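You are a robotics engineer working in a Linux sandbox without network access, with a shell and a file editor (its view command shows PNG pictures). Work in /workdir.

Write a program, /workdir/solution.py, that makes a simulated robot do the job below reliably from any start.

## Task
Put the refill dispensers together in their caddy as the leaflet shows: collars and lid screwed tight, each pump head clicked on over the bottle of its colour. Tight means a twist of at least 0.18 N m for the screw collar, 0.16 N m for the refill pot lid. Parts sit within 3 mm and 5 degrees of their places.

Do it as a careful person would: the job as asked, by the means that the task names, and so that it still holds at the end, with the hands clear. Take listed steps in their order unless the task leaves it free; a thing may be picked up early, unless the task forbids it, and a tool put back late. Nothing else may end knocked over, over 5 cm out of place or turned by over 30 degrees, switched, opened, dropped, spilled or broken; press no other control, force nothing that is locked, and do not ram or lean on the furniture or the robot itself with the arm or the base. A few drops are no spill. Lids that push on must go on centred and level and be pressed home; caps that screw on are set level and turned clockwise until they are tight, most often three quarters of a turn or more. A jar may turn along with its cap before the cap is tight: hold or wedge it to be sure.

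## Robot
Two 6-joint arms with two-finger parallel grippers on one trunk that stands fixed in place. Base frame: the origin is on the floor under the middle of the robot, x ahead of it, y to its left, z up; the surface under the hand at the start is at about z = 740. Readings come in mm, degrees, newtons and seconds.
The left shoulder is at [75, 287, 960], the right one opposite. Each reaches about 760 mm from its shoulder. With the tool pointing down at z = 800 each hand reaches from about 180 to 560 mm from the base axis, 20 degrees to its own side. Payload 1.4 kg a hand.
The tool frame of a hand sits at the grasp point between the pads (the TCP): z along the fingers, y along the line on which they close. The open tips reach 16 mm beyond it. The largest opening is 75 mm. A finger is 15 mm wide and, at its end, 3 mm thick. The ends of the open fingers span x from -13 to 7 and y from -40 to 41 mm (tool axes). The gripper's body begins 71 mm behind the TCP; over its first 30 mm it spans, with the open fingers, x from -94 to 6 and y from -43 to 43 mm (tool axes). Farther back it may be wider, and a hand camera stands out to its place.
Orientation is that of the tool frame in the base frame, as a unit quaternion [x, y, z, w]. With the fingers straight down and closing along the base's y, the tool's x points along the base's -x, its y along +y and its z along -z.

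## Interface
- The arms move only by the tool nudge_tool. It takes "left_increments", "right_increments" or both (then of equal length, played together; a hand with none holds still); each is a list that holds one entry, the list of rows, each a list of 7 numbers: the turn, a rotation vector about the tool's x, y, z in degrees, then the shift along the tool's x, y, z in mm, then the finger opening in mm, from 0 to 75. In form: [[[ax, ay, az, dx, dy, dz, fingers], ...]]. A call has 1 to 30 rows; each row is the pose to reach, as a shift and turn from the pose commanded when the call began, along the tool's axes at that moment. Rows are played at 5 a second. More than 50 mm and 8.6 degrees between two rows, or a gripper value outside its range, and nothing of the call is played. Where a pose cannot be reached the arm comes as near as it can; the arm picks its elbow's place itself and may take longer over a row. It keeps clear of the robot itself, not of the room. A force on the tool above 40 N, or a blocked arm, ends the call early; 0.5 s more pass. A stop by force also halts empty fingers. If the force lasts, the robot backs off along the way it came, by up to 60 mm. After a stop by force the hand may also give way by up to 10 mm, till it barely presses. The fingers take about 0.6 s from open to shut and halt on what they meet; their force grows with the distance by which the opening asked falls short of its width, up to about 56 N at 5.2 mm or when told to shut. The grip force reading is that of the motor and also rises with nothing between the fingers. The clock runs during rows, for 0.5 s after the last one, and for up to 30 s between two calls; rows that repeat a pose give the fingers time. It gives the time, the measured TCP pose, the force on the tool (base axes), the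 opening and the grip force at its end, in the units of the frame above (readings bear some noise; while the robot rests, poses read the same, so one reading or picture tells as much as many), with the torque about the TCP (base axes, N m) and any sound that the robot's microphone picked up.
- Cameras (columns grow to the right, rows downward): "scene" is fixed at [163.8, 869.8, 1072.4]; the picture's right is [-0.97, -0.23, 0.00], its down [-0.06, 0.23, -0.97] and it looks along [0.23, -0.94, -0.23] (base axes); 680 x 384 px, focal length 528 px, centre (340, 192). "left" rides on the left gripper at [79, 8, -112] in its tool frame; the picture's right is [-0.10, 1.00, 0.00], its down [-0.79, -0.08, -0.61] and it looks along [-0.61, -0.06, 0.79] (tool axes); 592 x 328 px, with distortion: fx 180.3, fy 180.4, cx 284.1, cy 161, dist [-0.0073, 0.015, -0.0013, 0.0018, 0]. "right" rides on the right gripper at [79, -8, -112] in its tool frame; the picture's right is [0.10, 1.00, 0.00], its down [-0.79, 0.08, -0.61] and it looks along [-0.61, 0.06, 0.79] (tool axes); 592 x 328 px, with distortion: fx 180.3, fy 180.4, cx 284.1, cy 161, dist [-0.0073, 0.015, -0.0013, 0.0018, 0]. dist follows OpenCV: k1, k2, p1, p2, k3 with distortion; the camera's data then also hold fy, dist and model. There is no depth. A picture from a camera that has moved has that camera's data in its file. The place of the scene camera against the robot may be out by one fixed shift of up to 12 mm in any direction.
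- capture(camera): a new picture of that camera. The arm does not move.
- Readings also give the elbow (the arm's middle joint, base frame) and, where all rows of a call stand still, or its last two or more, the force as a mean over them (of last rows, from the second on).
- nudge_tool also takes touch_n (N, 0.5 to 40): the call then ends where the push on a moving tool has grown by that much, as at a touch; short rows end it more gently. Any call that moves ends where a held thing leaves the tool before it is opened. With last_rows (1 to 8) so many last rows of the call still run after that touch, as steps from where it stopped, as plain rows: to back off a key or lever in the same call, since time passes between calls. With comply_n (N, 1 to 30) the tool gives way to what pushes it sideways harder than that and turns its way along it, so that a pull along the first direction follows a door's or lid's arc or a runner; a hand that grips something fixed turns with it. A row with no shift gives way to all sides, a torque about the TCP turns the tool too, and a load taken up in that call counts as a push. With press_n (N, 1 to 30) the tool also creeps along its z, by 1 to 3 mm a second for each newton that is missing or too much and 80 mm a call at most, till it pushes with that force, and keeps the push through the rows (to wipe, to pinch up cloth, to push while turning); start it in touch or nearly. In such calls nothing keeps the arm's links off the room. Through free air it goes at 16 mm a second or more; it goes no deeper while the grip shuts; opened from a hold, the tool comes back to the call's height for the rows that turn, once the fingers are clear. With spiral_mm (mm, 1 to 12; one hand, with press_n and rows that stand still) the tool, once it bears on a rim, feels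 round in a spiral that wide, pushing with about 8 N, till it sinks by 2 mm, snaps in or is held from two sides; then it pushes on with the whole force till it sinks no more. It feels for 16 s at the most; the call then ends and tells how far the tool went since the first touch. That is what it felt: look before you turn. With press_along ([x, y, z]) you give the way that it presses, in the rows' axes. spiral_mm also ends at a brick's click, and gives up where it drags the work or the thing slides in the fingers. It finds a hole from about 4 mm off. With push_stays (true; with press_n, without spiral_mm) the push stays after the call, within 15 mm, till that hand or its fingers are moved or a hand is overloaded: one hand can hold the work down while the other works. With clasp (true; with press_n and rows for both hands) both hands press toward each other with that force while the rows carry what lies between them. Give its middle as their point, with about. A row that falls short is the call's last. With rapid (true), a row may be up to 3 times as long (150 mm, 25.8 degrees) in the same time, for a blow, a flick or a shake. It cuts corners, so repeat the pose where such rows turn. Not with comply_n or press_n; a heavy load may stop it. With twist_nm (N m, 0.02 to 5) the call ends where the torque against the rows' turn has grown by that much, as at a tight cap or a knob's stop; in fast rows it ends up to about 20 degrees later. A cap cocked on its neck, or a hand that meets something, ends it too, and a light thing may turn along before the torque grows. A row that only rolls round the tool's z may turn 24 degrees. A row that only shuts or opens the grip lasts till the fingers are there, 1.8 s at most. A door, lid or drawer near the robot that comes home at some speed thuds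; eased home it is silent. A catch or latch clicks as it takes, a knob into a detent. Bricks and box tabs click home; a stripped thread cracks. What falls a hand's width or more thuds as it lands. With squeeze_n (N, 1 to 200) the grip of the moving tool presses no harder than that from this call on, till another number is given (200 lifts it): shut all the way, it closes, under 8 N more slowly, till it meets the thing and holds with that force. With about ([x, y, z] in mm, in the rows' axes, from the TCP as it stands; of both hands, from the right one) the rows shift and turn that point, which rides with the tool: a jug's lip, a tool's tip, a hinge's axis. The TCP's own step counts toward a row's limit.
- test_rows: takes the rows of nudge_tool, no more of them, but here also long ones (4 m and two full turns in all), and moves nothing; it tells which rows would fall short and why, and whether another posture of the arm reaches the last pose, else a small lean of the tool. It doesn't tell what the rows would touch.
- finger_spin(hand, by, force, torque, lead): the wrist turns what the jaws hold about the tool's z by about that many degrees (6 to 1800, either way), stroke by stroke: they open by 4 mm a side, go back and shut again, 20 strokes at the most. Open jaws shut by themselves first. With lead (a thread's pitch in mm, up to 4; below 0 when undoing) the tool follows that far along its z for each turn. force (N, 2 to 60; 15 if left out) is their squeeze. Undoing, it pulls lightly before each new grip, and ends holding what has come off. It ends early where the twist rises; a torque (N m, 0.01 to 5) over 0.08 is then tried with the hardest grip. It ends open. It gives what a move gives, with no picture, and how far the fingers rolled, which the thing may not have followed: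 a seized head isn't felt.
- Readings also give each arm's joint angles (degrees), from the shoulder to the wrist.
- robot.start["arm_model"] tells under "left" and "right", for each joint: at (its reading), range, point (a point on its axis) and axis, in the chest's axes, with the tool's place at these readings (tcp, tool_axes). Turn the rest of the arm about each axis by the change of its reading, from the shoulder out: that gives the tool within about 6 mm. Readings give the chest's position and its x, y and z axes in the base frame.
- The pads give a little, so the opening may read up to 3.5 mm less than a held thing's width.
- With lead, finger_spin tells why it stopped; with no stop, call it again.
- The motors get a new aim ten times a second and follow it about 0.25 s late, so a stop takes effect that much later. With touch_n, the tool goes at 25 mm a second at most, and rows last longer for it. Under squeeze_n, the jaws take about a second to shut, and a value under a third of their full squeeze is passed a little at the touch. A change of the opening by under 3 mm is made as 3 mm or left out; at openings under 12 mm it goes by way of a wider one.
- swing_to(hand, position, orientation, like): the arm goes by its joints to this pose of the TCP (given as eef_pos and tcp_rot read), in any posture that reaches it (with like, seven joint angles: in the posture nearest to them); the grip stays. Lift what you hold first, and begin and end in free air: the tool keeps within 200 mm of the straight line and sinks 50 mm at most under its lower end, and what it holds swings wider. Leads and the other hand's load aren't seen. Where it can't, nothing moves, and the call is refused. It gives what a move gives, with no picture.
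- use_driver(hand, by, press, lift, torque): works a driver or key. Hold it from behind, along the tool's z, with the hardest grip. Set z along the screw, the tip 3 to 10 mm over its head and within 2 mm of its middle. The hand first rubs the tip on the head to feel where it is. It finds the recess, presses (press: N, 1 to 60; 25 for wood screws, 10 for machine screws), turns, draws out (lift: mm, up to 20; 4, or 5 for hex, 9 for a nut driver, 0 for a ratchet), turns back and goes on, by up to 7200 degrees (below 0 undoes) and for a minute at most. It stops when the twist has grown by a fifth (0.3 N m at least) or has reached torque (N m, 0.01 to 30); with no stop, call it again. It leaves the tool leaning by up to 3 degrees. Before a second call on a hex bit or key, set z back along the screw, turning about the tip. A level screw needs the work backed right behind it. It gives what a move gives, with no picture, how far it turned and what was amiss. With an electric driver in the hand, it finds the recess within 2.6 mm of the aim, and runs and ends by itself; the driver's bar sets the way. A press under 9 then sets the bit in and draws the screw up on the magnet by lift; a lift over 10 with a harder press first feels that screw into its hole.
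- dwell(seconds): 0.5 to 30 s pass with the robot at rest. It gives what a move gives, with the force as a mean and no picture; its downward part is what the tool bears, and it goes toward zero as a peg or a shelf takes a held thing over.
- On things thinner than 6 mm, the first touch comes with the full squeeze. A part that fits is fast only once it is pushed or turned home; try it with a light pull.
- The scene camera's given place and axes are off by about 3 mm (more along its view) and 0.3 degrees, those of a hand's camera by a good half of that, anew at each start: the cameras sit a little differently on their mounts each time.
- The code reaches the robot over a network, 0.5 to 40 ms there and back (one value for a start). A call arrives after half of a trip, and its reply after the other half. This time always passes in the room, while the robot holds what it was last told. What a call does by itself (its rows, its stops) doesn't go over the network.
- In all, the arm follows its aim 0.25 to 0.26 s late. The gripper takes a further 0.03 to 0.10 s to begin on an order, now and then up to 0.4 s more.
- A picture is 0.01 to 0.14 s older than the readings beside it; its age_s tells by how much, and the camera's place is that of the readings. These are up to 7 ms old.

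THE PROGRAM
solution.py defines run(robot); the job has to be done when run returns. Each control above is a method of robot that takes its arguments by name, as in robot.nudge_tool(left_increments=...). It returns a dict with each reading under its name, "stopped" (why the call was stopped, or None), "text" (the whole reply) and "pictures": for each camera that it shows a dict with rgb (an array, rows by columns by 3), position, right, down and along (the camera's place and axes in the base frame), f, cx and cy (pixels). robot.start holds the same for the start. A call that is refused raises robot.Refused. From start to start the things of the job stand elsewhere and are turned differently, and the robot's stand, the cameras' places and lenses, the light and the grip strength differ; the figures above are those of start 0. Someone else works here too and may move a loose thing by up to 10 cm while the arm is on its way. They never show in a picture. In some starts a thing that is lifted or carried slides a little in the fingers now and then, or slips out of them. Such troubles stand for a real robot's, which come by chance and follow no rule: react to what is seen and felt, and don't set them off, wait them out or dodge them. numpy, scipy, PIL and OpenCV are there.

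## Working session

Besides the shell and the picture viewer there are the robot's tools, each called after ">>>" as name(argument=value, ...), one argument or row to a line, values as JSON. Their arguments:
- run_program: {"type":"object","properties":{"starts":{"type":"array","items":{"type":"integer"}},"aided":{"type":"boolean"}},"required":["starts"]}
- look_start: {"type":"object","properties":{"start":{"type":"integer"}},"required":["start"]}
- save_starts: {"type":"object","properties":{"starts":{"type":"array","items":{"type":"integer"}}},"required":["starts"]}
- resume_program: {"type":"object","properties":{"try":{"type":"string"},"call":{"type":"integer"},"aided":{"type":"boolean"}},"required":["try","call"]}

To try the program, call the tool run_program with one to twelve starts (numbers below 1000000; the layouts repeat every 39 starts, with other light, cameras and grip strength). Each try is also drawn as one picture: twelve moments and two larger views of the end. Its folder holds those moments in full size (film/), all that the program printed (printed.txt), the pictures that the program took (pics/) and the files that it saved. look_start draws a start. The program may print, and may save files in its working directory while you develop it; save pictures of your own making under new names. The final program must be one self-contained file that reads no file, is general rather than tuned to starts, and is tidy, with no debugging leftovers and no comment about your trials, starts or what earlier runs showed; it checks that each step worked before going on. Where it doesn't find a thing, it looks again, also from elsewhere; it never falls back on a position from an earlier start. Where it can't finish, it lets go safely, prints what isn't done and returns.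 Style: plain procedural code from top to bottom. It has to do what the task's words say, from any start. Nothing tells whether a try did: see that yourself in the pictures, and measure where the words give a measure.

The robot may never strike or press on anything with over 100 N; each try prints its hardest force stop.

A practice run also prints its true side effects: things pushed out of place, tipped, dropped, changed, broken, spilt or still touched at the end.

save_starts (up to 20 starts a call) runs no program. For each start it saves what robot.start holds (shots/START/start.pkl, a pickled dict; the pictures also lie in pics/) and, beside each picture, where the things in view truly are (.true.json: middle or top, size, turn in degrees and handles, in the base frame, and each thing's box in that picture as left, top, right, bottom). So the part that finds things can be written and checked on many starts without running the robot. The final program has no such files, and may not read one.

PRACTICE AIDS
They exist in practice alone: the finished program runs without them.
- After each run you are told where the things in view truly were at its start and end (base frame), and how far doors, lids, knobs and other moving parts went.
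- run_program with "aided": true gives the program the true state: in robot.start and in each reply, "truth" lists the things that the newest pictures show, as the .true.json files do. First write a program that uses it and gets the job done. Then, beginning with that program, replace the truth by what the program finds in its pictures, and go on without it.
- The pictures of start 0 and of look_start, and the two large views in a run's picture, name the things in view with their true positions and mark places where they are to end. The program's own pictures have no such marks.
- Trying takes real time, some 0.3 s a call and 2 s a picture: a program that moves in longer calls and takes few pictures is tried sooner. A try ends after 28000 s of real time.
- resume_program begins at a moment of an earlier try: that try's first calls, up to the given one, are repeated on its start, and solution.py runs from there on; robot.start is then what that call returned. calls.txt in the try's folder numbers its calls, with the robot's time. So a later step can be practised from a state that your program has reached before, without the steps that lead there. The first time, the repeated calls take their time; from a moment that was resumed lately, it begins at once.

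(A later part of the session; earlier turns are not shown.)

```bash
cd /workdir; cat src/62_looking.py src/40_motion.py
```

```text
# ---------------------------------------------------------------- looking closely

def hidden_share(eye, target, blinds):
    """How much of what lies round a point these things hide from an eye."""
    points = target + 8 * np.vstack([np.eye(3), -np.eye(3)])
    return np.any([is_hidden(apply(inverse(b.T), eye), apply(inverse(b.T), points), b.kind, 3) for b in blinds], 0).mean()


def viewpoint(target, distance, skip=(), direction=None):
    """The best hand and pose for a picture of a point, if asked from a direction; and how bad they are."""
    best = np.inf, None, None
    blinds = [thing for thing in things_of("rack", *RESTS) if thing not in skip]
    hands = [hand for hand in SIDE if S.holding[hand] is None]
    for hand, yaw, pitch, lean, extra in itertools.product(hands, (0, -35, 35, -70, 70), (12, 25, 0, 38, 50), (19, 7), (0, 35, 70)):
        R = tool_axes(bearing(target - shoulder(hand)) + yaw, pitch)
        ray = R @ rot_y(-lean) @ UP
        eye = target - (distance + extra) * ray
        cost = 0.5 * (hand != S.working) + (extra / 40) ** 2 + 4 * (pitch > 40)
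        cost += 12 * (1 + ray @ direction) if direction is not None else (yaw / 90) ** 2 + ((pitch + lean - 30) / 25) ** 2
        T = pose(eye - R @ MOUNT[hand][:3, 3], R)
        if cost < best[0] and (cost := cost + stance_cost(hand, T, 75, 0, wanted=35)) < best[0]:
            best = min(best, (cost + 8 * hidden_share(eye, target, blinds), hand, T), key=lambda option: option[0])
    return best


def look_at(target, distance, skip=(), direction=None):
    _, hand, T = viewpoint(target, distance, skip, direction)
    if hand is None:
        raise Mishap("no hand can get a view of the place")
    travel(hand, T, 75)
    return look(hand)


def slant(angle):
    """The direction of a camera that looks down at a slant, from the robot's side or by an angle beside it."""
    return unit(UP - 0.6 * heading(angle))


def standing(thing, loose, upward=0.3):
    """The freedoms of a thing that stands on something."""
    is_round = thing.kind in ("lid", "collar", "insert") and abs(thing.T[2, 2]) > 0.9
    return [loose, loose, upward, 0.1, 0.1, 0.01 if is_round else loose * (3 if thing.kind == "head" else 1)]


def refit(thing, views, spread, reaches=(4, 3, 2, 2), scatter=0.0, about=None):
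    """Fits a thing anew near where it is thought to be; tells whether the views bear that out, None where they hide it."""
    others = [other for other in things_of("rack", *RESTS) if other is not thing]
    shifts = [np.zeros(3)] + [scatter * heading(angle) for angle in range(0, 360, 60) if scatter]
    yaws = (0, -8, 8) if thing.kind in ("head", *JARS) and spread[5] > 2 else (0,)
    starts = [moved(thing.T, np.r_[shift, 0, 0, yaw]) for shift in shifts for yaw in yaws]
    fits = [fit_edges(thing, T, views, spread, reaches, others, SWELL[thing.kind], about) for T in starts]
    fit = max(fits, key=lambda fit: fit.match - 0.012 * np.linalg.norm(difference(fit.T, thing.T) * [1, 1, 1, 0, 0, 0.5 * (thing.kind in JARS)]))
    note("  refit", thing.kind, fit.count, round(fit.match, 2), round(fit.size, 3), difference(fit.T, thing.T))
    if fit.count < 12:
        return None
    if fit.match < (0.55 if thing.kind in ("caddy", "rack") else 0.45):
        return False
    thing.T, thing.match = fit.T, fit.match
    if thing is S.caddy:
        follow_caddy()
    return True


def rack_places():
    return [things_of("rack")[0].T @ pose([along, 0, 10]) for along in RACK_HOLES]


def in_rack(thing):
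    return thing.kind == "insert" and thing.seat is None and thing.T is not None and thing.T[2, 2] > 0.9


def loose_parts():
    return [thing for thing in S.things if thing.colour and thing.seat is None and thing.held is None and not in_rack(thing)]


def resight(thing, views, loose, reaches=(4, 3, 2, 2), scatter=0.0):
    """Like refit for a thing that stands about; an insert in the rack is placed by the rack."""
    if in_rack(thing):
        rack, board = things_of("rack")[0], things_of("board")[0]
        rack.T = board.T @ pose([0, RACK_Y, BOARD_TOP])
        if refit(rack, views[-1:], [4, 4, 1, 0.2, 0.2, 2], (6, 4, 3, 2, 2), 6):
            board.T = pose([*apply(rack.T, [0, -RACK_Y, 0])[:2], TABLE], rot_z(bearing(rack.T[:, 0])))
            for insert in filter(in_rack, things_of("insert")):
                insert.T = min(rack_places(), key=lambda T: np.linalg.norm((T - insert.T)[:3, 3]))
            sight = pose(thing.T[:3, 3], rot_z(bearing((thing.T - views[-1].camera)[:, 3])))
            return refit(thing, views, [0.3, 1.5, 0.3, 0.1, 0.1, 0.01], (3, 2, 2), about=sight)
    is_grazing = unit(views[-1].camera[:3, 3] - centre(thing))[2] < 0.45
    return refit(thing, views, standing(thing, loose, 1.5 if is_grazing else 0.3), reaches, scatter)


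def sweeps(last):
    """Ever more pictures in which to look for a thing: round its last place, then all over the table."""
    if last is not None:
        yield [look_at(last, 300, direction=slant(angle)) for angle in (-50, 50)]
    board, tray = things_of("board")[0], things_of("tray")[0]
    sides = [(board, -1), (tray, 1)] if last is None or last[1] < 0 else [(tray, 1), (board, -1)]
    for near, side in sides:
        yield [look_at(near.T[:3, 3] + [x, side * y, 0], 270, direction=unit(UP - [0.4, 0, 0]))
               for x, y in ((-90, 110), (150, 90), (150, -90), (-90, -110), (-60, -280), (120, -280))]


def locate(thing):
    """Finds a loose thing from close by, and looks farther round where it is not at its last place."""
    last, views = None if thing.T is None else centre(thing), []
    distance = 190 + np.linalg.norm(extent(thing.kind)[1])
    for direction in () if last is None else (None, slant(-45), slant(45)) if in_rack(thing) else (None,):
        views.append(look_at(last, distance, [thing], direction))
        if in_rack(thing) and resight(thing, views[-1:], 3, scatter=4):
            return
    if views and find(thing, views, last) and thing.score > 1.5 and thing.T[2, 2] > 0.9:
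        return
    all_views = []
    for views in itertools.chain([views] if views else [], sweeps(last)):
        all_views += views
        if find(thing, views):
            place = centre(thing)
            close = [look_at(place, distance, [thing], slant(angle)) for angle in (-45, 45)]
            if find(thing, close, place):
                return
    find_all([part for part in loose_parts() if part.colour == thing.colour], all_views)
    raise Mishap("it is not to be seen")


def follow_caddy():
    """Moves what sits in the caddy along with it."""
    for thing in S.things:
        if thing.seat is not None:
            thing.T = seat_at(*thing.seat)


def seat_at(pocket, height):
    return S.caddy.T @ seat_pose(pocket, height)


def likely_caddies(views):
    """Poses near which the views may show the caddy, going by its empty pockets and by the colours of its jars."""
    jars, yaw = [jar for jar in things_of(*JARS) if jar.seat], bearing(S.caddy.T[:, 0])
    guesses = [pose(T[:3, 3], rot_z(yaw + wrap(bearing(T[:, 0]) - yaw, 180))) @ pose([along, 0, 0])
               for view in views if len(jars) < 3 for _, T in caddy_guesses(view)[:2] for along in (0, -62, 62)]
    layers = []
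    for jar in jars:
        share, x = share_maps(views, (jar.colour,), jar.T[2, 3] + SOLIDS[jar.kind][0][2][2])[0], POCKETS[jar.seat[0]]
        layers += [(share, x - 20, x + 20, -20, 20, 2), (share, x - 32, x + 32, -32, 32, -0.7)]
    if layers:
        T = best_patch(layers, yaw + np.arange(-60, 61, 4), True)
        guesses += [T] + [moved(T, np.r_[size * heading(angle), 0, 0, 0]) for size in (9, 18) for angle in range(0, 360, 45)]
    return guesses


def locate_caddy():
    """Finds the caddy from close by, and looks farther round where it is not at its last place."""
    caddy, inside = S.caddy, [thing for thing in S.things if thing.seat]
    enough = 0.75 - 0.035 * min(len(inside), 4)

    def shows(view):
        return refit(caddy, [view], standing(caddy, 5), (6, 4, 3, 2, 2)) and caddy.match > enough

    first = look_at(centre(caddy), 260, inside + [caddy])
    if shows(first):
        return
    for views in itertools.chain([[first]], sweeps(centre(caddy))):
        fits = [fit_edges(caddy, T, views, standing(caddy, 10), (7, 5, 3, 2, 2), inside) for T in likely_caddies(views)]
        best = max(fits, key=lambda fit: fit.match * (fit.count > 60))
        note("  caddy search", len(views), best.count, best.match, difference(best.T, caddy.T))
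        if best.match > enough and best.count > 60:
            caddy.T = best.T
            follow_caddy()
            if shows(look_at(centre(caddy), 260, inside + [caddy])):
                return
    raise Mishap("the caddy is not to be seen")


def lettering(view, side):
    """How much more fine detail the middle of a long side of the caddy has than the wood round it."""
    along, up = np.meshgrid(np.arange(-60, 60.1, 0.5), np.arange(4, 26.1, 0.5))
    face = apply(S.caddy.T, np.stack([along, np.full_like(along, 38 * side), up], -1))
    light = np.log(sample(view.image.mean(2), project(view.lens, view.camera, face), cv2.INTER_CUBIC).clip(0) + 4)
    detail = np.abs(cv2.GaussianBlur(light, (0, 0), 1.5, sigmaY=2.5) - cv2.GaussianBlur(light, (0, 0), 6, sigmaY=2.5))
    band = np.abs(up - 15) < 5
    return np.percentile(detail[band & (np.abs(along) < 26)], 75) / np.percentile(detail[np.abs(along) > 32], 75)


def find_front():
    """Tells the caddy's front by its logo, and turns its pose round where that is on the other side."""
    caddy, votes = S.caddy, []
    faces = [(side, apply(caddy.T, [0, 38 * side, 15]), unit(1.3 * side * caddy.T[:3, 1] + UP)) for side in (-1, 1)]
    side, middle, direction = min(faces, key=lambda face: viewpoint(face[1], 150, [caddy], face[2])[0])
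    for turn in (0, -25, 25):
        view = look_at(middle, 150, [caddy], rot_z(turn) @ direction)
        if not refit(caddy, [view], standing(caddy, 5), (6, 4, 3, 2, 2)):
            raise Mishap("it is not where it was")
        votes.append(np.log(lettering(view, side) / 1.7))
        note("  lettering", side, np.exp(votes[-1]) * 1.7)
        if abs(sum(votes)) > 0.35:
            break
    if (sum(votes) > 0) == (side > 0):
        caddy.T = caddy.T @ pose([0, 0, 0], rot_z(180))
# ---------------------------------------------------------------- moving

def read_pose(reply, hand):
    return pose(reply[hand + "_eef_pos"], Rotation.from_quat(reply[hand + "_tcp_rot"]).as_matrix())


def take(reply):
    """Keeps a reply's readings, and follows on which side of its backlash each joint lies."""
    S.reading = reply
    for hand in SIDE:
        q = np.delete(reply[hand + "_joint angles"], 2)
        J = jacobian(hand, q)
        weighted = J.T * [0.15, 0.15, 0.15, 0.6, 0.6, 0.6]
        q = q + np.linalg.solve(weighted @ J + np.eye(6), weighted @ difference(read_pose(reply, hand), forward(hand, q)))
        S.slack[hand] = np.clip(S.slack[hand] - (q - S.q.get(hand, q)), -BACKLASH, BACKLASH)
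        S.q[hand] = q
    return reply


def call(control, **arguments):
    try:
        return take(getattr(S.robot, control)(**arguments))
    except S.robot.Refused as refusal:
        raise Mishap(f"the robot has refused: {refusal}") from None


def tool(hand):
    return tool_at(hand, S.q[hand] + S.slack[hand])


def aim(hand):
    return tool_at(hand, S.aim[hand])


def width(hand):
    return S.reading[hand + "_width"]


def filled(hand, joints, shift=46.0, turn=8.2):
    """The joints from the aim on, with rows put in where a step is longer than this."""
    rows = [S.aim[hand]]
    for q in joints:
        step = difference(forward(hand, q), forward(hand, rows[-1]))
        count = int(max(np.linalg.norm(step[:3]) / shift, np.linalg.norm(step[3:]) / turn)) + 1
        rows += list(np.linspace(rows[-1], q, count + 1)[1:])
    return rows[1:]


def aim_here(hand):
    """Sets the robot's command, which is not known exactly after a call that ended early, to where the arm is."""
    S.aim[hand] = S.q[hand]
    T = forward(hand, S.aim[hand])
    call("swing_to", hand=hand, position=T[:3, 3].tolist(), orientation=Rotation.from_matrix(T[:3, :3]).as_quat().tolist(),
         like=S.reading[hand + "_joint angles"])
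    note("  aim here", difference(forward(hand, S.q[hand]), T), width(hand))


def play(hand, joints, opening=None, wait=0, **options):
    """Runs the arm through a list of joint readings; tells whether a twist that was asked for stopped it.

    The fingers go to their opening after so many rows as wait says.
    """
    joints, before = filled(hand, joints), S.opening[hand]
    S.opening[hand] = before if opening is None else float(opening)
    openings = [before] * wait + [S.opening[hand]] * len(joints)
    for first in range(0, len(joints), 30):
        back = inverse(forward(hand, S.aim[hand]))
        steps = [back @ forward(hand, q) for q in joints[first:first + 30]]
        rows = [[*rot_vector(D[:3, :3]).tolist(), *D[:3, 3].tolist(), fingers] for D, fingers in zip(steps, openings[first:])]
        reply = call("nudge_tool", **{hand + "_increments": [rows]}, **options)
        S.aim[hand] = joints[first:first + 30][-1]
        if reply["stopped"] or "out of reach" in reply["text"]:
            aim_here(hand)
            if not reply["stopped"]:
                raise Mishap("the arm has fallen short")
        if S.holding[hand] and width(hand) < 3:
            raise Mishap("it has slipped out of the fingers")
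        if reply["stopped"] and "twist_nm" not in options:
            raise Mishap("the arm has been stopped")
        if reply["stopped"]:
            return True
    return False


def check_way(hand):
    """Makes sure that the hand, which should have moved through free air, is not held up."""
    lag = difference(forward(hand, S.q[hand]), forward(hand, S.aim[hand] - S.load[hand]))[:3]
    if np.linalg.norm(lag) > 10 and np.linalg.norm(S.reading[hand + "_wrist_force"]) > 7.5:
        raise Mishap("something is in the way")


def eased(count):
    """Shares of a way that begins and ends gently."""
    t = np.arange(1, count + 1) / count
    return t - 0.7 * np.sin(2 * np.pi * t) / (2 * np.pi)


def straight(hand, A, B, pace=30.0):
    """The joints along a straight way at up to pace mm a row, or None where it leaves the reach."""
    step = difference(B, A)
    count = int(np.ceil(1.7 * max(np.linalg.norm(step[:3]) / pace, np.linalg.norm(step[3:]) / 7.0, 0.1)))
    joints = [joints_at(hand, moved(A, share * step)) for share in eased(count)]
    return joints if min(map(joint_room, joints)) > np.clip(joint_room(joints_at(hand, A)) - 0.5, -1.8, 0) else None


def sweep(hand, a, b):
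    """The joints from a to b, each turning evenly."""
    poses = [forward(hand, a + share * (b - a)) for share in np.linspace(0, 1, 7)]
    steps = np.array([difference(B, A) for A, B in zip(poses, poses[1:])])
    rows = max(np.linalg.norm(steps[:, :3], axis=1).max() / 44, np.linalg.norm(steps[:, 3:], axis=1).max() / 8, 0.1)
    return [a + share * (b - a) for share in eased(int(np.ceil(1.7 * 6 * rows)))]


def go(hand, T, opening=None, pace=30.0, **options):
    joints = straight(hand, aim(hand), T, pace)
    if joints is None:
        raise Mishap("a pose is out of reach")
    return play(hand, joints + joints[-1:], opening, **options)


def set_fingers(hand, opening, **options):
    return play(hand, [S.aim[hand]] * 2, opening, **options)


def look(hand):
    lens = S.robot.capture(camera=hand)["pictures"][hand]
    for holder, thing in S.holding.items():
        if thing is not None:
            thing.T = tool(holder) @ thing.held
    return make_view(hand, lens, S.q[hand] + S.slack[hand], width(hand))


def begin(robot):
    S.robot, S.q, S.wood, S.things, S.working, S.front_known = robot, {}, {}, [], None, False
    S.visited, S.failed = [], []  # the poses that this attempt at a step has gone to, and those of its failed attempts
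    S.slack = {hand: np.zeros(6) for hand in SIDE}
    S.load = {hand: np.zeros(6) for hand in SIDE}
    S.zero = {hand: np.zeros(6) for hand in SIDE}
    S.stand = {hand: np.eye(4) for hand in SIDE}
    S.flange = {hand: np.eye(4) for hand in SIDE}
    S.holding = {hand: None for hand in SIDE}
    take(robot.start)
    S.aim = dict(S.q)
    S.opening = {hand: 75.0 for hand in SIDE}


def lead_for(hand, q, force, point):
    """By how many degrees the aim has to lead the soft joints for a force at a point of the tool."""
    J = jacobian(hand, q + S.zero[hand], apply(forward(hand, q + S.zero[hand]), point))
    return np.degrees(J[:3].T @ force) / 1000 / STIFFNESS


def creep(hand, T, pace=4.0, bias=0.0):
    """A slow straight move from where the tool is, with friction and load made up for."""
    way = straight(hand, tool(hand), T, pace)
    if way is None:
        raise Mishap("a pose is out of reach")
    extra = (FRICTION + BACKLASH) * np.tanh((way[-1] - S.q[hand] - S.slack[hand]) / 0.12) + S.load[hand] + bias
    play(hand, [q + extra for q in way + way[-1:]])
    check_way(hand)


def settle(hand, T, tolerance=0.7, point=np.zeros(3), tries=7):
    """Creeps till a point that rides with the tool lies where pose T puts it, asking less with each try; gives the miss."""
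    bias, before = np.zeros(6), 0.0
    for attempt in range(tries + 1):
        miss = np.linalg.norm((apply(tool(hand), point) - apply(T, point)) * [1, 1, 0.5])
        if miss < tolerance + 0.3 * max(attempt - 2, 0) or attempt == tries or attempt > 3 and min(miss, before) > 3:
            return miss
        creep(hand, T, bias=bias)
        bias, before = np.clip(bias + 0.6 * (joints_at(hand, T) - S.q[hand] - S.slack[hand]), -0.5, 0.5), miss


def shift(hand, vector, pace=30.0, **options):
    """Moves the aim, and with it the tool, by a vector."""
    T = aim(hand)
    return go(hand, pose(T[:3, 3] + vector, T[:3, :3]), pace=pace, **options)
```

```bash
cd /workdir; ls; ls tries | tail -30 | tr '\n' ' '; echo; grep -h "travel lacks" tries/03[789]*/printed.txt tries/041*/printed.txt | awk '{print int($NF)}' | sort -n | uniq -c | tr '\n' ';'; echo; cat dev/world.py; cat dev/dbg.py | head -120; cat dev/x_full.py dev/x_res.py
```

```text
dev
pics
runs
shots
solution.py
src
src_029
src_037
src_038
src_039
src_old3
src_old4
start0
tmp


KINDS={'bottle caddy':('caddy',None),'cleanser dispenser':('bottle','green'),'toner dispenser':('bottle','blue'),'lotion dispenser':('bottle','pink'),'refill pot':('pot','gold'),'refill pot lid':('lid','gold'),'screw collar':('collar','gold'),'pump head':('head',None),'pump insert':('insert','white'),'pump board':('board',None),'bottle board':('tray',None)}
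def against(th,truth):
    ts=[t for n,L in truth.items() for t in L if n in KINDS and KINDS[n][0]==th.kind and KINDS[n][1] in (None,th.colour)]
    if not ts or th.T is None: return None
    c=apply(th.T,extent(th.kind)[0]); t=min(ts,key=lambda t:np.linalg.norm((c-t['centre'])[:2]))
    per={'bottle':90,'pot':90,'head':360,'caddy':360,'board':360,'tray':360}.get(th.kind,1e-3)
    return np.r_[c-t['centre'],wrap(bearing(th.T[:,0])-t['yaw'],per),tilt_of(th.T)-t['tilt']]
def of(kind,colour=None): return [t for t in S.things if t.kind==kind and colour in(None,t.colour)]
def alignment(D):
    """true frame -> my frame, from the things as they were just before being gripped"""
    caps=[l for l in D['log'] if l['call']=='capture']; P=[];Q=[]
    for c,d in zip(caps,caps[1:]):
        for t,u in zip(c['things'],d['things']):
            if t[4] is None and u[4] is not None and t[3] is not None or (t[1]=='caddy' and t[4] is None and c['n']%5==0 and c['n']>100):
                ce=apply(t[3],extent(t[1])[0]); tr=[x['centre'] for x in c['truth'] if KINDS.get(x['name'],(0,))[0]==t[1] and np.linalg.norm(x['centre']-ce)<28]
                if tr: P.append(tr[0]); Q.append(ce)
    P=np.array(P);Q=np.array(Q); w=np.ones(len(P))
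    for _ in range(6):
        p=(P*w[:,None]).sum(0)/w.sum(); q=(Q*w[:,None]).sum(0)/w.sum(); a=P-p;b=Q-q
        yaw=np.degrees(np.arctan2((w*(a[:,0]*b[:,1]-a[:,1]*b[:,0])).sum(),(w*(a[:,:2]*b[:,:2]).sum(1)).sum()))
        A=pose((q-rot_z(yaw)@p)*[1,1,0],rot_z(yaw)); r=np.linalg.norm((apply(A,P)-Q)[:,:2],axis=1); w=1/(1+(r/1.5)**2)
    return A,np.median(r)
def state(run,n):
    vars(S).update(pickle.load(open(f'/workdir/runs/{run}/state_{n}.pkl','rb')))
    global NUMBERS; NUMBERS=itertools.count(1000); S.failed=[]; S.visited=[]
def steps_of(run):
    import re
    return [(int(m[1]),m[2]) for m in re.finditer(r'checkpoint (\d+) (.*) \d+',open(f'/workdir/runs/{run}/full.txt').read())]
def as_at(v):
    """things as known at view v"""
    for num,kind,col,T,held,seat in v.things:
        t=[t for t in S.things if t.number==num][0]; t.T,t.held,t.seat=T,held,seat
import pickle, time, builtins, traceback
LOG=[]; TRUTH={}
class Spy:
    def __init__(s,robot): s.r=robot; s.start=robot.start; s.Refused=robot.Refused; s.note(robot.start)
    def note(s,r):
        for t in r.get('truth',[]) or []:
            k=t['name']
            if k in('pump insert','screw collar','pump head'):
                TRUTH[k]=[u for u in TRUTH.get(k,[]) if np.linalg.norm(np.subtract(u['centre'],t['centre']))>15]+[t]
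            else: TRUTH[k]=[t]
    def __getattr__(s,name):
        def f(**k):
            r=getattr(s.r,name)(**k); s.note(r)
            LOG.append(dict(call=name,args=k,**{a:({c:{u:v for u,v in p.items() if u!='rgb'} for c,p in b.items()} if a=='pictures' else b) for a,b in r.items()},things=[(t.number,t.kind,t.colour,None if t.T is None else t.T.copy(),t.held,t.seat) for t in S.things if t.kind in RESTS] if name=='capture' else None,q={h:S.q[h]+S.slack[h] for h in S.q},opening=dict(S.opening),n=len(LOG)+1)); return r
        return f
def dump(**k):
    pickle.dump(dict(start={k:v for k,v in S.robot.start.items() if k!='pictures'},log=LOG,errors=getattr(S,'errors',None),truth=TRUTH,**k),open('log.pkl','wb'))
def truth_pose(t):
    return pose([t['centre'][0],t['centre'][1],t['foot_top_z'][0]],rot_z(t['yaw']))
np.set_printoptions(precision=2, suppress=True, linewidth=200)
def checkpoint(tag=''):
    n=len(LOG)+getattr(S,'calls0',0); d={k:v for k,v in vars(S).items() if k not in('robot','reading')}; d['calls0']=n
    pickle.dump(d,open(f'state_{n}.pkl','wb')); print('== checkpoint',n,tag,round(time.process_time()))
def restore(robot,run,n):
    begin(Spy(robot)); vars(S).update(pickle.load(open(f'/workdir/runs/{run}/state_{n}.pkl','rb')))
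    global NUMBERS; NUMBERS=itertools.count(1000)
def resync(robot):
    S.slack={h:np.zeros(6) for h in SIDE}; S.q={}; take(robot.start)
    for h in SIDE:
        S.opening[h]=75.0 if width(h)>70 else float(width(h)); aim_here(h)
def true_of(key,near):
    ts=[t for t in LOG[-1].get('truth') or [] if key in t['name']]
    t=min(ts,key=lambda t:np.linalg.norm(np.subtract(t['centre'][:2],near[:2])),default=None)
    return None if t is None else (t['centre'],t['yaw'],t['tilt'])
import builtins, traceback
_lines=[]
def print(*w):
    s=f'[{len(LOG)}] '+' '.join(str(x) for x in w).replace('np.float64','').replace('array','')
    open('full.txt','a').write(s+'\n')
    if not str(w[0]).startswith((' ','STEP','calib','==')): builtins.print(s[:200])
def note(*w):
    if w[0]=='STEP': checkpoint(w[1])
    print(*w)
    if w[0] in('  refit','  load','  shut','  seat') and LOG[-1].get('truth'):
        pass
_run=run
def run(robot):
    try: _run(Spy(robot))
    except Exception: print('CRASH',traceback.format_exc()[-900:]); builtins.print(traceback.format_exc()[-700:])
    finally: dump(things=S.things)
# resume at a STEP: dev/resume.txt lines "run n nsteps"
_achieve,_next_of=achieve,next_of
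def run(robot):
    import re
    global achieve,next_of,begin
    opts=[]
    for line in open('/workdir/dev/resume.txt'):
        r,n,k=line.split(); n=int(n); st=pickle.load(open(f'/workdir/runs/{r}/state_{n}.pkl','rb'))
        d=sum(np.abs(np.delete(robot.start[h+'_joint angles'],2)-st['q'][h]).sum() for h in SIDE); opts.append((d,r,n,int(k)))
    d,r,n,k=min(opts)
    txt=open(f'/workdir/runs/{r}/full.txt').read(); name=re.findall(rf'checkpoint {n} (.*) \d+',txt)[-1]
    builtins.print('resume',r,n,name,round(d,1))
    restore(robot,r,n); st=dict(on=False,k=k)
    begin=lambda robot:None
    def achieve(what,*a):
        st['on']|=what==name
        if not st['on'] or st['k']<=0: return True
        st['k']-=1; return _achieve(what,*a)
    def next_of(*a):
        try: return _next_of(*a)
        except ValueError: return None
    try: _run(None)
    except Exception: print('CRASH',traceback.format_exc()[-900:]); builtins.print(traceback.format_exc()[-700:])
    finally: dump(things=S.things)ls: cannot access 'tries': No such file or directory
grep: tries/03[789]*/printed.txt: No such file or directory
grep: tries/041*/printed.txt: No such file or directory
```

```bash
cd /workdir; cat tmp/ev.py | head -40; python3 tmp/ev.py 037 038 039 041 2>&1 | tail -40; grep -n "def tool_axes" -A8 src/10_geometry.py
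```

```text
"""what truly happened round each 'not where it was'"""
import sys,pickle,glob,re,numpy as np
for d in sorted(sum([glob.glob(f'/workdir/runs/{r}_*/log.pkl') for r in sys.argv[1:]],[])):
    txt=open(d.replace('log.pkl','full.txt')).read(); ev=re.findall(r'\[(\d+)\] (.*): (?:it is not where|the fingers shut|something is in)',txt)
    if not ev: continue
    D=pickle.load(open(d,'rb'))
    caps=[l for l in D['log'] if l['call']=='capture' and l.get('truth')]
    board=[t for l in caps for t in l['truth'] if t['name']=='pump board'][0]
    def loc(p):
        a=np.radians(board['yaw']); v=np.subtract(p[:2],board['centre'][:2]); return np.round([v[0]*np.cos(a)+v[1]*np.sin(a),-v[0]*np.sin(a)+v[1]*np.cos(a)-15]).astype(int).tolist()
    done=set()
    for n,what in ev:
        n=int(n)
        if what in done: continue
        done.add(what); k=[w for w in('collar','head','lid','insert','pot','caddy','bottle') if w in what]; k=k[0] if k else 'x'; k={'bottle':'dispenser'}.get(k,k)
        old=[t for l in caps if l['n']<n-4 for t in l['truth'] if k in t['name']]
        new=[(l['n'],t) for l in caps if n-4<=l['n']<n+12 for t in l['truth'] if k in t['name'] and t['centre'][2]<815 and all(np.linalg.norm(np.subtract(t['centre'],u['centre']))>6 for u in old)]
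        print(d.split('/')[-2],n,what[:28],[(m,t['centre'],loc(t['centre']),t['tilt']) for m,t in new[:1]])
037_start108 736 the pink head on its bottle [(740, [352.0, -282.0, 749.0], [-23, -128], 0)]
037_start11 605 the pink head on its bottle [(609, [291.0, -204.0, 749.0], [-1, -139], 0)]
037_start62 602 the blue head on its bottle [(607, [640.0, -295.0, 749.0], [90, 160], 0)]
037_start93 610 the blue head on its bottle [(615, [402.0, -425.0, 749.0], [170, -28], 180)]
037_start94 68 the caddy to a handy place [(68, [445.0, 104.0, 755.0], [-309, 15], 0)]
038_start106 177 the pink bottle into its poc []
038_start106 336 a collar on the green bottle [(336, [444.0, -294.0, 757.0], [39, -36], 0)]
038_start19 62 the caddy to a handy place [(62, [489.0, 23.0, 755.0], [-233, 28], 0)]
038_start22 471 a collar on the pink bottle [(471, [593.0, -217.0, 748.0], [-88, 163], 0)]
038_start50 74 the caddy to a handy place []
038_start50 389 a collar on the blue bottle [(389, [344.0, -122.0, 756.0], [-83, -86], 0)]
038_start57 495 a collar on the pink bottle [(495, [634.0, -362.0, 749.0], [80, 154], 0)]
039_start28 405 a collar on the blue bottle [(405, [413.0, -200.0, 756.0], [-55, -67], 0)]
039_start35 63 the caddy to a handy place [(63, [382.0, 132.0, 755.0], [-337, -98], 0)]
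039_start37 381 a collar on the blue bottle [(381, [410.0, -336.0, 756.0], [31, 30], 0)]
039_start68 89 the gold pot into its pocket [(89, [313.0, 261.0, 776.0], [-566, -67], 0)]
041_start15 667 the blue head on its bottle []
041_start16 318 a collar on the green bottle [(318, [491.0, -139.0, 756.0], [-66, 61], 0)]
041_start16 404 getting clear []
041_start16 417 the hands clear []
041_start26 812 the pink head on its bottle [(817, [374.0, -345.0, 747.0], [140, -106], 90)]
041_start34 397 a collar on the blue bottle [(397, [542.0, -281.0, 756.0], [-24, 62], 0)]
041_start43 705 the pink head on its bottle []
041_start48 596 the blue head on its bottle [(596, [310.0, -302.0, 757.0], [52, -63], 0)]
113:def tool_axes(yaw, pitch=0.0, roll=0.0):
114-    """Fingers down with the camera behind them as seen along yaw; pitch swings them forward."""
115-    return rot_z(yaw) @ rot_y(-pitch) @ rot_x(roll) @ TOOL_DOWN
116-
117-
118-def shoulder(hand):
119-    return np.array([60.0, 300.0 * SIDE[hand], 960.0])
120-
121-
```

```bash
cd /workdir; sed -n 118,191p src/10_geometry.py; ls runs | tail -30 | tr '\n' ' '; echo; grep -h "travel lacks" runs/03[789]*/full.txt runs/041*/full.txt | awk '{print int($NF)}' | sort -n | uniq -c | tr '\n' ';'; sed -n 1,40p dev/lab.py
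```

```text
def shoulder(hand):
    return np.array([60.0, 300.0 * SIDE[hand], 960.0])


def arm_chain(hand, q):
    """The tool's pose, and a point on each joint's axis with the direction of that axis."""
    s = SIDE[hand]
    R1 = rot_z(-s * q[0])
    R2 = R1 @ rot_y(q[1])
    R3 = R2 @ rot_y(q[2] - 90)
    R4 = R3 @ rot_y(q[3] - 90)
    R5 = R4 @ rot_x(s * (q[4] - 90))
    R6 = R5 @ rot_z(s * q[5])
    points = np.cumsum([shoulder(hand), R1 @ [20, 0, 0], R2 @ [0, 0, 264], R3 @ [245, 0, 60],
                        R4 @ [0, 0, -74], [0, 0, 0]], axis=0)
    axes = np.array([-s * UP, R1[:, 1], R1[:, 1], R1[:, 1], s * R4[:, 0], s * R5[:, 2]])
    return pose(points[5] + R6 @ WRIST_TO_TCP, R6 @ TOOL_DOWN), points, axes


def forward(hand, q):
    return arm_chain(hand, q)[0]


def jacobian(hand, q, point=None):
    """The step of the tool, or of a point that rides with it, for one degree of each joint."""
    T, points, axes = arm_chain(hand, q)
    lever = (T[:3, 3] if point is None else point) - points
    return np.vstack([np.radians(np.cross(axes, lever)).T, axes.T])


def joints_for(hand, T):
    """The joint angles for a tool pose, or None where it is too far away."""
    s = SIDE[hand]
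    R6 = T[:3, :3] @ TOOL_DOWN
    wrist = T[:3, 3] - R6 @ WRIST_TO_TCP - shoulder(hand)
    azimuth = bearing(wrist)
    M = rot_z(-azimuth) @ R6
    pitch = np.arctan2(M[0, 2], M[2, 2])
    x = np.hypot(wrist[0], wrist[1]) - 20 + 74 * np.sin(pitch)
    z = wrist[2] + 74 * np.cos(pitch)
    upper, fore = 264.0, np.hypot(245, 60)
    cosine = (x * x + z * z - upper ** 2 - fore ** 2) / (2 * upper * fore)
    if abs(cosine) > 1:
        return None
    bend = np.arccos(cosine)
    lift = np.arctan2(x, z) - np.arctan2(fore * np.sin(bend), upper + fore * cosine)
    elbow = bend + np.arctan2(60, 245)
    q = np.degrees([0, lift, elbow, pitch - lift - elbow + np.pi,
                    np.pi / 2 - s * np.arcsin(np.clip(M[1, 2], -1, 1)), s * np.arctan2(M[1, 0], M[1, 1])])
    q[0] = -s * azimuth
    return q


def sag(q):
    """How far the wrist gives way under the hand's weight."""
    return np.array([0, 0, 0, np.sin(np.radians(q[1:4].sum())), 0.35 * np.cos(np.radians(q[4])), 0])


def tool_at(hand, q):
    """Where the tool truly is at these joint readings."""
    return S.stand[hand] @ forward(hand, q + sag(q) + S.zero[hand]) @ S.flange[hand]


def joints_at(hand, T):
    """The joint readings at which the tool truly is at this pose, or None."""
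    q = joints_for(hand, inverse(S.stand[hand]) @ T @ inverse(S.flange[hand]))
    return None if q is None else q - S.zero[hand] - sag(q - S.zero[hand])


def joint_room(q):
    """How many degrees the joint nearest to its end has left."""
    return -90.0 if q is None else min((q - JOINT_RANGE[:, 0]).min(), (JOINT_RANGE[:, 1] - q).min())


039_start28 039_start32 039_start33 039_start34 039_start35 039_start36 039_start37 039_start38 039_start58 039_start68 039_start89 039_start96 040_start38 041_start15 041_start16 041_start26 041_start28 041_start34 041_start38 041_start40 041_start41 041_start43 041_start46 041_start47 041_start48 042_start16 043_start16 044_start16 045_start16 046_start16 
      1 0;      1 1;      3 2;      1 9;import glob, pickle, sys, time, os, json
for f in sorted(glob.glob('/workdir/src/*.py')): exec(compile(open(f).read(),f,'exec'))
sys.path.insert(0,'/workdir/dev')
from view import *
np.set_printoptions(precision=2, suppress=True, linewidth=200)
def T_of(p,q): return pose(p,Rotation.from_quat(q).as_matrix())
def camT(p):
    R=np.array([p['right'],p['down'],p['along']]).T; U,_,V=np.linalg.svd(R); return pose(p['position'],U@V)
def overlay(view,items,k=3,crop=None,others=()):
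    im=cv2.resize(view.lens['rgb'],None,fx=k,fy=k,interpolation=cv2.INTER_CUBIC)
    cs,_=cv2.findContours(cv2.resize(view.free,None,fx=k,fy=k,interpolation=cv2.INTER_NEAREST),cv2.RETR_LIST,cv2.CHAIN_APPROX_NONE); cv2.drawContours(im,cs,-1,(0,0,255),1)
    allp=[]
    for th,T in items:
        P,uv,n=visible_edges(view,th,T,[o for o in others if o is not th])
        if not len(P): continue
        d,s=nearest_edges(view.image,uv,n,2); allp.append(uv)
        for a,e,q in zip(uv,d,s): cv2.circle(im,tuple(np.round((a+.5)*k-.5).astype(int)),1 if k<5 else 2,(0,255,0) if abs(e)<.6 and q>10 else (255,0,0),-1)
    if crop and allp:
        uv=np.vstack(allp); lo=np.maximum(uv.min(0)-crop,0)*k; hi=(uv.max(0)+crop)*k; im=im[int(lo[1]):int(hi[1]),int(lo[0]):int(hi[0])]
    return np.ascontiguousarray(im[::-1,::-1])
def truths(st,L):
    TR={}
    for l in [st]+L:
        for t in l.get('truth',[]): TR[t['name'],tuple(t['centre'])]=t
    return list(TR.values())
def load(run,align=True,only=None):
    D=pickle.load(open(f'/workdir/runs/{run}/log.pkl','rb'))
    S.zero={};S.stand={};S.flange={}; set_errors(D['errors']); V=[]; files=pic_files(run); w=dict(left=75,right=75)
    for l in D['log']:
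        if l['call']=='capture':
            h=l['args']['camera']
            if h=='scene': continue
            if only and l['n'] not in only: continue
            if 'rgb' not in l['pictures'][h]: l['pictures'][h]['rgb']=np.array(Image.open(files[l['n']]).convert('RGB'))
            v=make_view(h,l['pictures'][h],l['q'][h],w[h]); v.n=l['n']; v.truth=l.get('truth'); v.things=l.get('things'); V.append(v)
        elif 'left_width' in l: w={h:l[h+'_width'] for h in SIDE}
    if align and D['truth']:
        t=D['truth']['bottle caddy'][0]; T=pose([*t['centre'][:2],740],rot_z(t['yaw']))
        fs=[s for s in (sight_caddy(v,[T]) for v in V[:22:3]) if s and np.linalg.norm(s.T[:3,3]-T[:3,3])<25]
        d=np.median([difference(s.T,T) for s in fs],0); d[2:5]=0; A=T@inverse(moved(T,d)); D['align']=A
```

```bash
cd /workdir; grep -n "JOINT_RANGE\|WRIST_TO_TCP" src/10_geometry.py | head -3; cat dev/x_hook.py | head -70
```

```text
17:JOINT_RANGE = np.array([[-148, 173], [-88, 118], [29, 175], [-88, 88], [2, 178], [-118, 118]], float)
22:WRIST_TO_TCP = np.array([-44.0, 0.0, -166.3])
134:    return pose(points[5] + R6 @ WRIST_TO_TCP, R6 @ TOOL_DOWN), points, axes
def best_way(thing,lean,beyond,length,height,hands=SIDE,asides=range(-45,46,15)):
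    best=(np.inf,)
    for hand,aside,spin in itertools.product(hands,asides,(-90,90)):
        course=bearing((centre(thing)-shoulder(hand))[:2])+aside
        R=tool_axes(course,lean)@rot_z(spin); pull=-length*heading(course)
        T=pose(np.r_[centre(thing)[:2],thing.T[2,3]+height]+beyond*heading(course)-16*R[:,2],R)
        if joint_room(joints_at(hand,T))<4 or joint_room(joints_at(hand,raised(pose(pull)@T,30)))<4: continue
        balls=np.vstack([placed(raised(pose(s*pull)@T,z),gripper_balls(0)) for s in(0,.25,.5,.75,1) for z in(0,4)])
        balls=np.vstack([balls]+[arm_balls(hand,joints_at(hand,P)) for P in(T,pose(pull)@T)])
        gap=min(clearance(balls,[thing]),headroom(balls[balls[:,3]>0]))
        if -gap<best[0]: best=(-gap,hand,course,T,pull)
    return best
def run(robot):
    exec(open('/workdir/dev/hook.txt').read(),globals())
    try:
        restore(robot,RUN,STATE); resync(robot); S.working=WORKING
        thing=min(things_of('collar'),key=lambda t:np.linalg.norm(t.T[:2,3]-OLD)); thing.T=resting('collar',np.eye(3),np.array(NEW))
        for KIND,near,lean,over,force,length,*more in TRIALS_:
            if near: thing=min(things_of(KIND),key=lambda t:np.linalg.norm(t.T[:2,3]-near)); locate(thing)
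            gap,hand,course,T,pull=best_way(thing,lean,SOLIDS[KIND][0][2][0]+over,length,SOLIDS[KIND][0][2][2]+3,*more)
            print('trial',lean,over,force,hand,round(course),'gap',round(-gap,1))
            if gap>-3: continue
            end=pose(pull)@T
            travel(hand,raised(end,30),0); creep(hand,raised(end,3),12)
            c0=centre(thing); v=look(hand); resight(thing,[v],4); print('seen',centre(thing)-c0,true_of(KIND,c0))
            t0=true_of(KIND,c0); T=pose(centre(thing)-c0)@T; end=pose(pull)@T
            m=settle(hand,raised(T,1),0.8,tries=4); look(hand); print('in',round(m,1),difference(tool(hand),T),true_of(KIND,c0))
            for a,b in((0,0),(0,.3),(.3,1)):
                way=straight(hand,raised(pose(a*pull)@T,-3.5),raised(pose(b*pull)@T,-3.5),5)
                play(hand,filled(hand,[q+lead_for(hand,q,-force*UP,16*UP) for q in way[:1]*2+way+way[-1:]],8,2))
                look(hand); print('pull',b,difference(tool(hand),T)[:3],S.reading[hand+'_wrist_force'],true_of(KIND,c0))
            tr=true_of(KIND,c0); thing.T=pose(np.r_[np.subtract(tr[0],t0[0])[:2],0])@thing.T
            relax(hand); go(hand,raised(end,8),pace=12); withdraw(hand,30)
    except Exception: builtins.print(traceback.format_exc()[-700:])
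    finally: dump(things=S.things)
```

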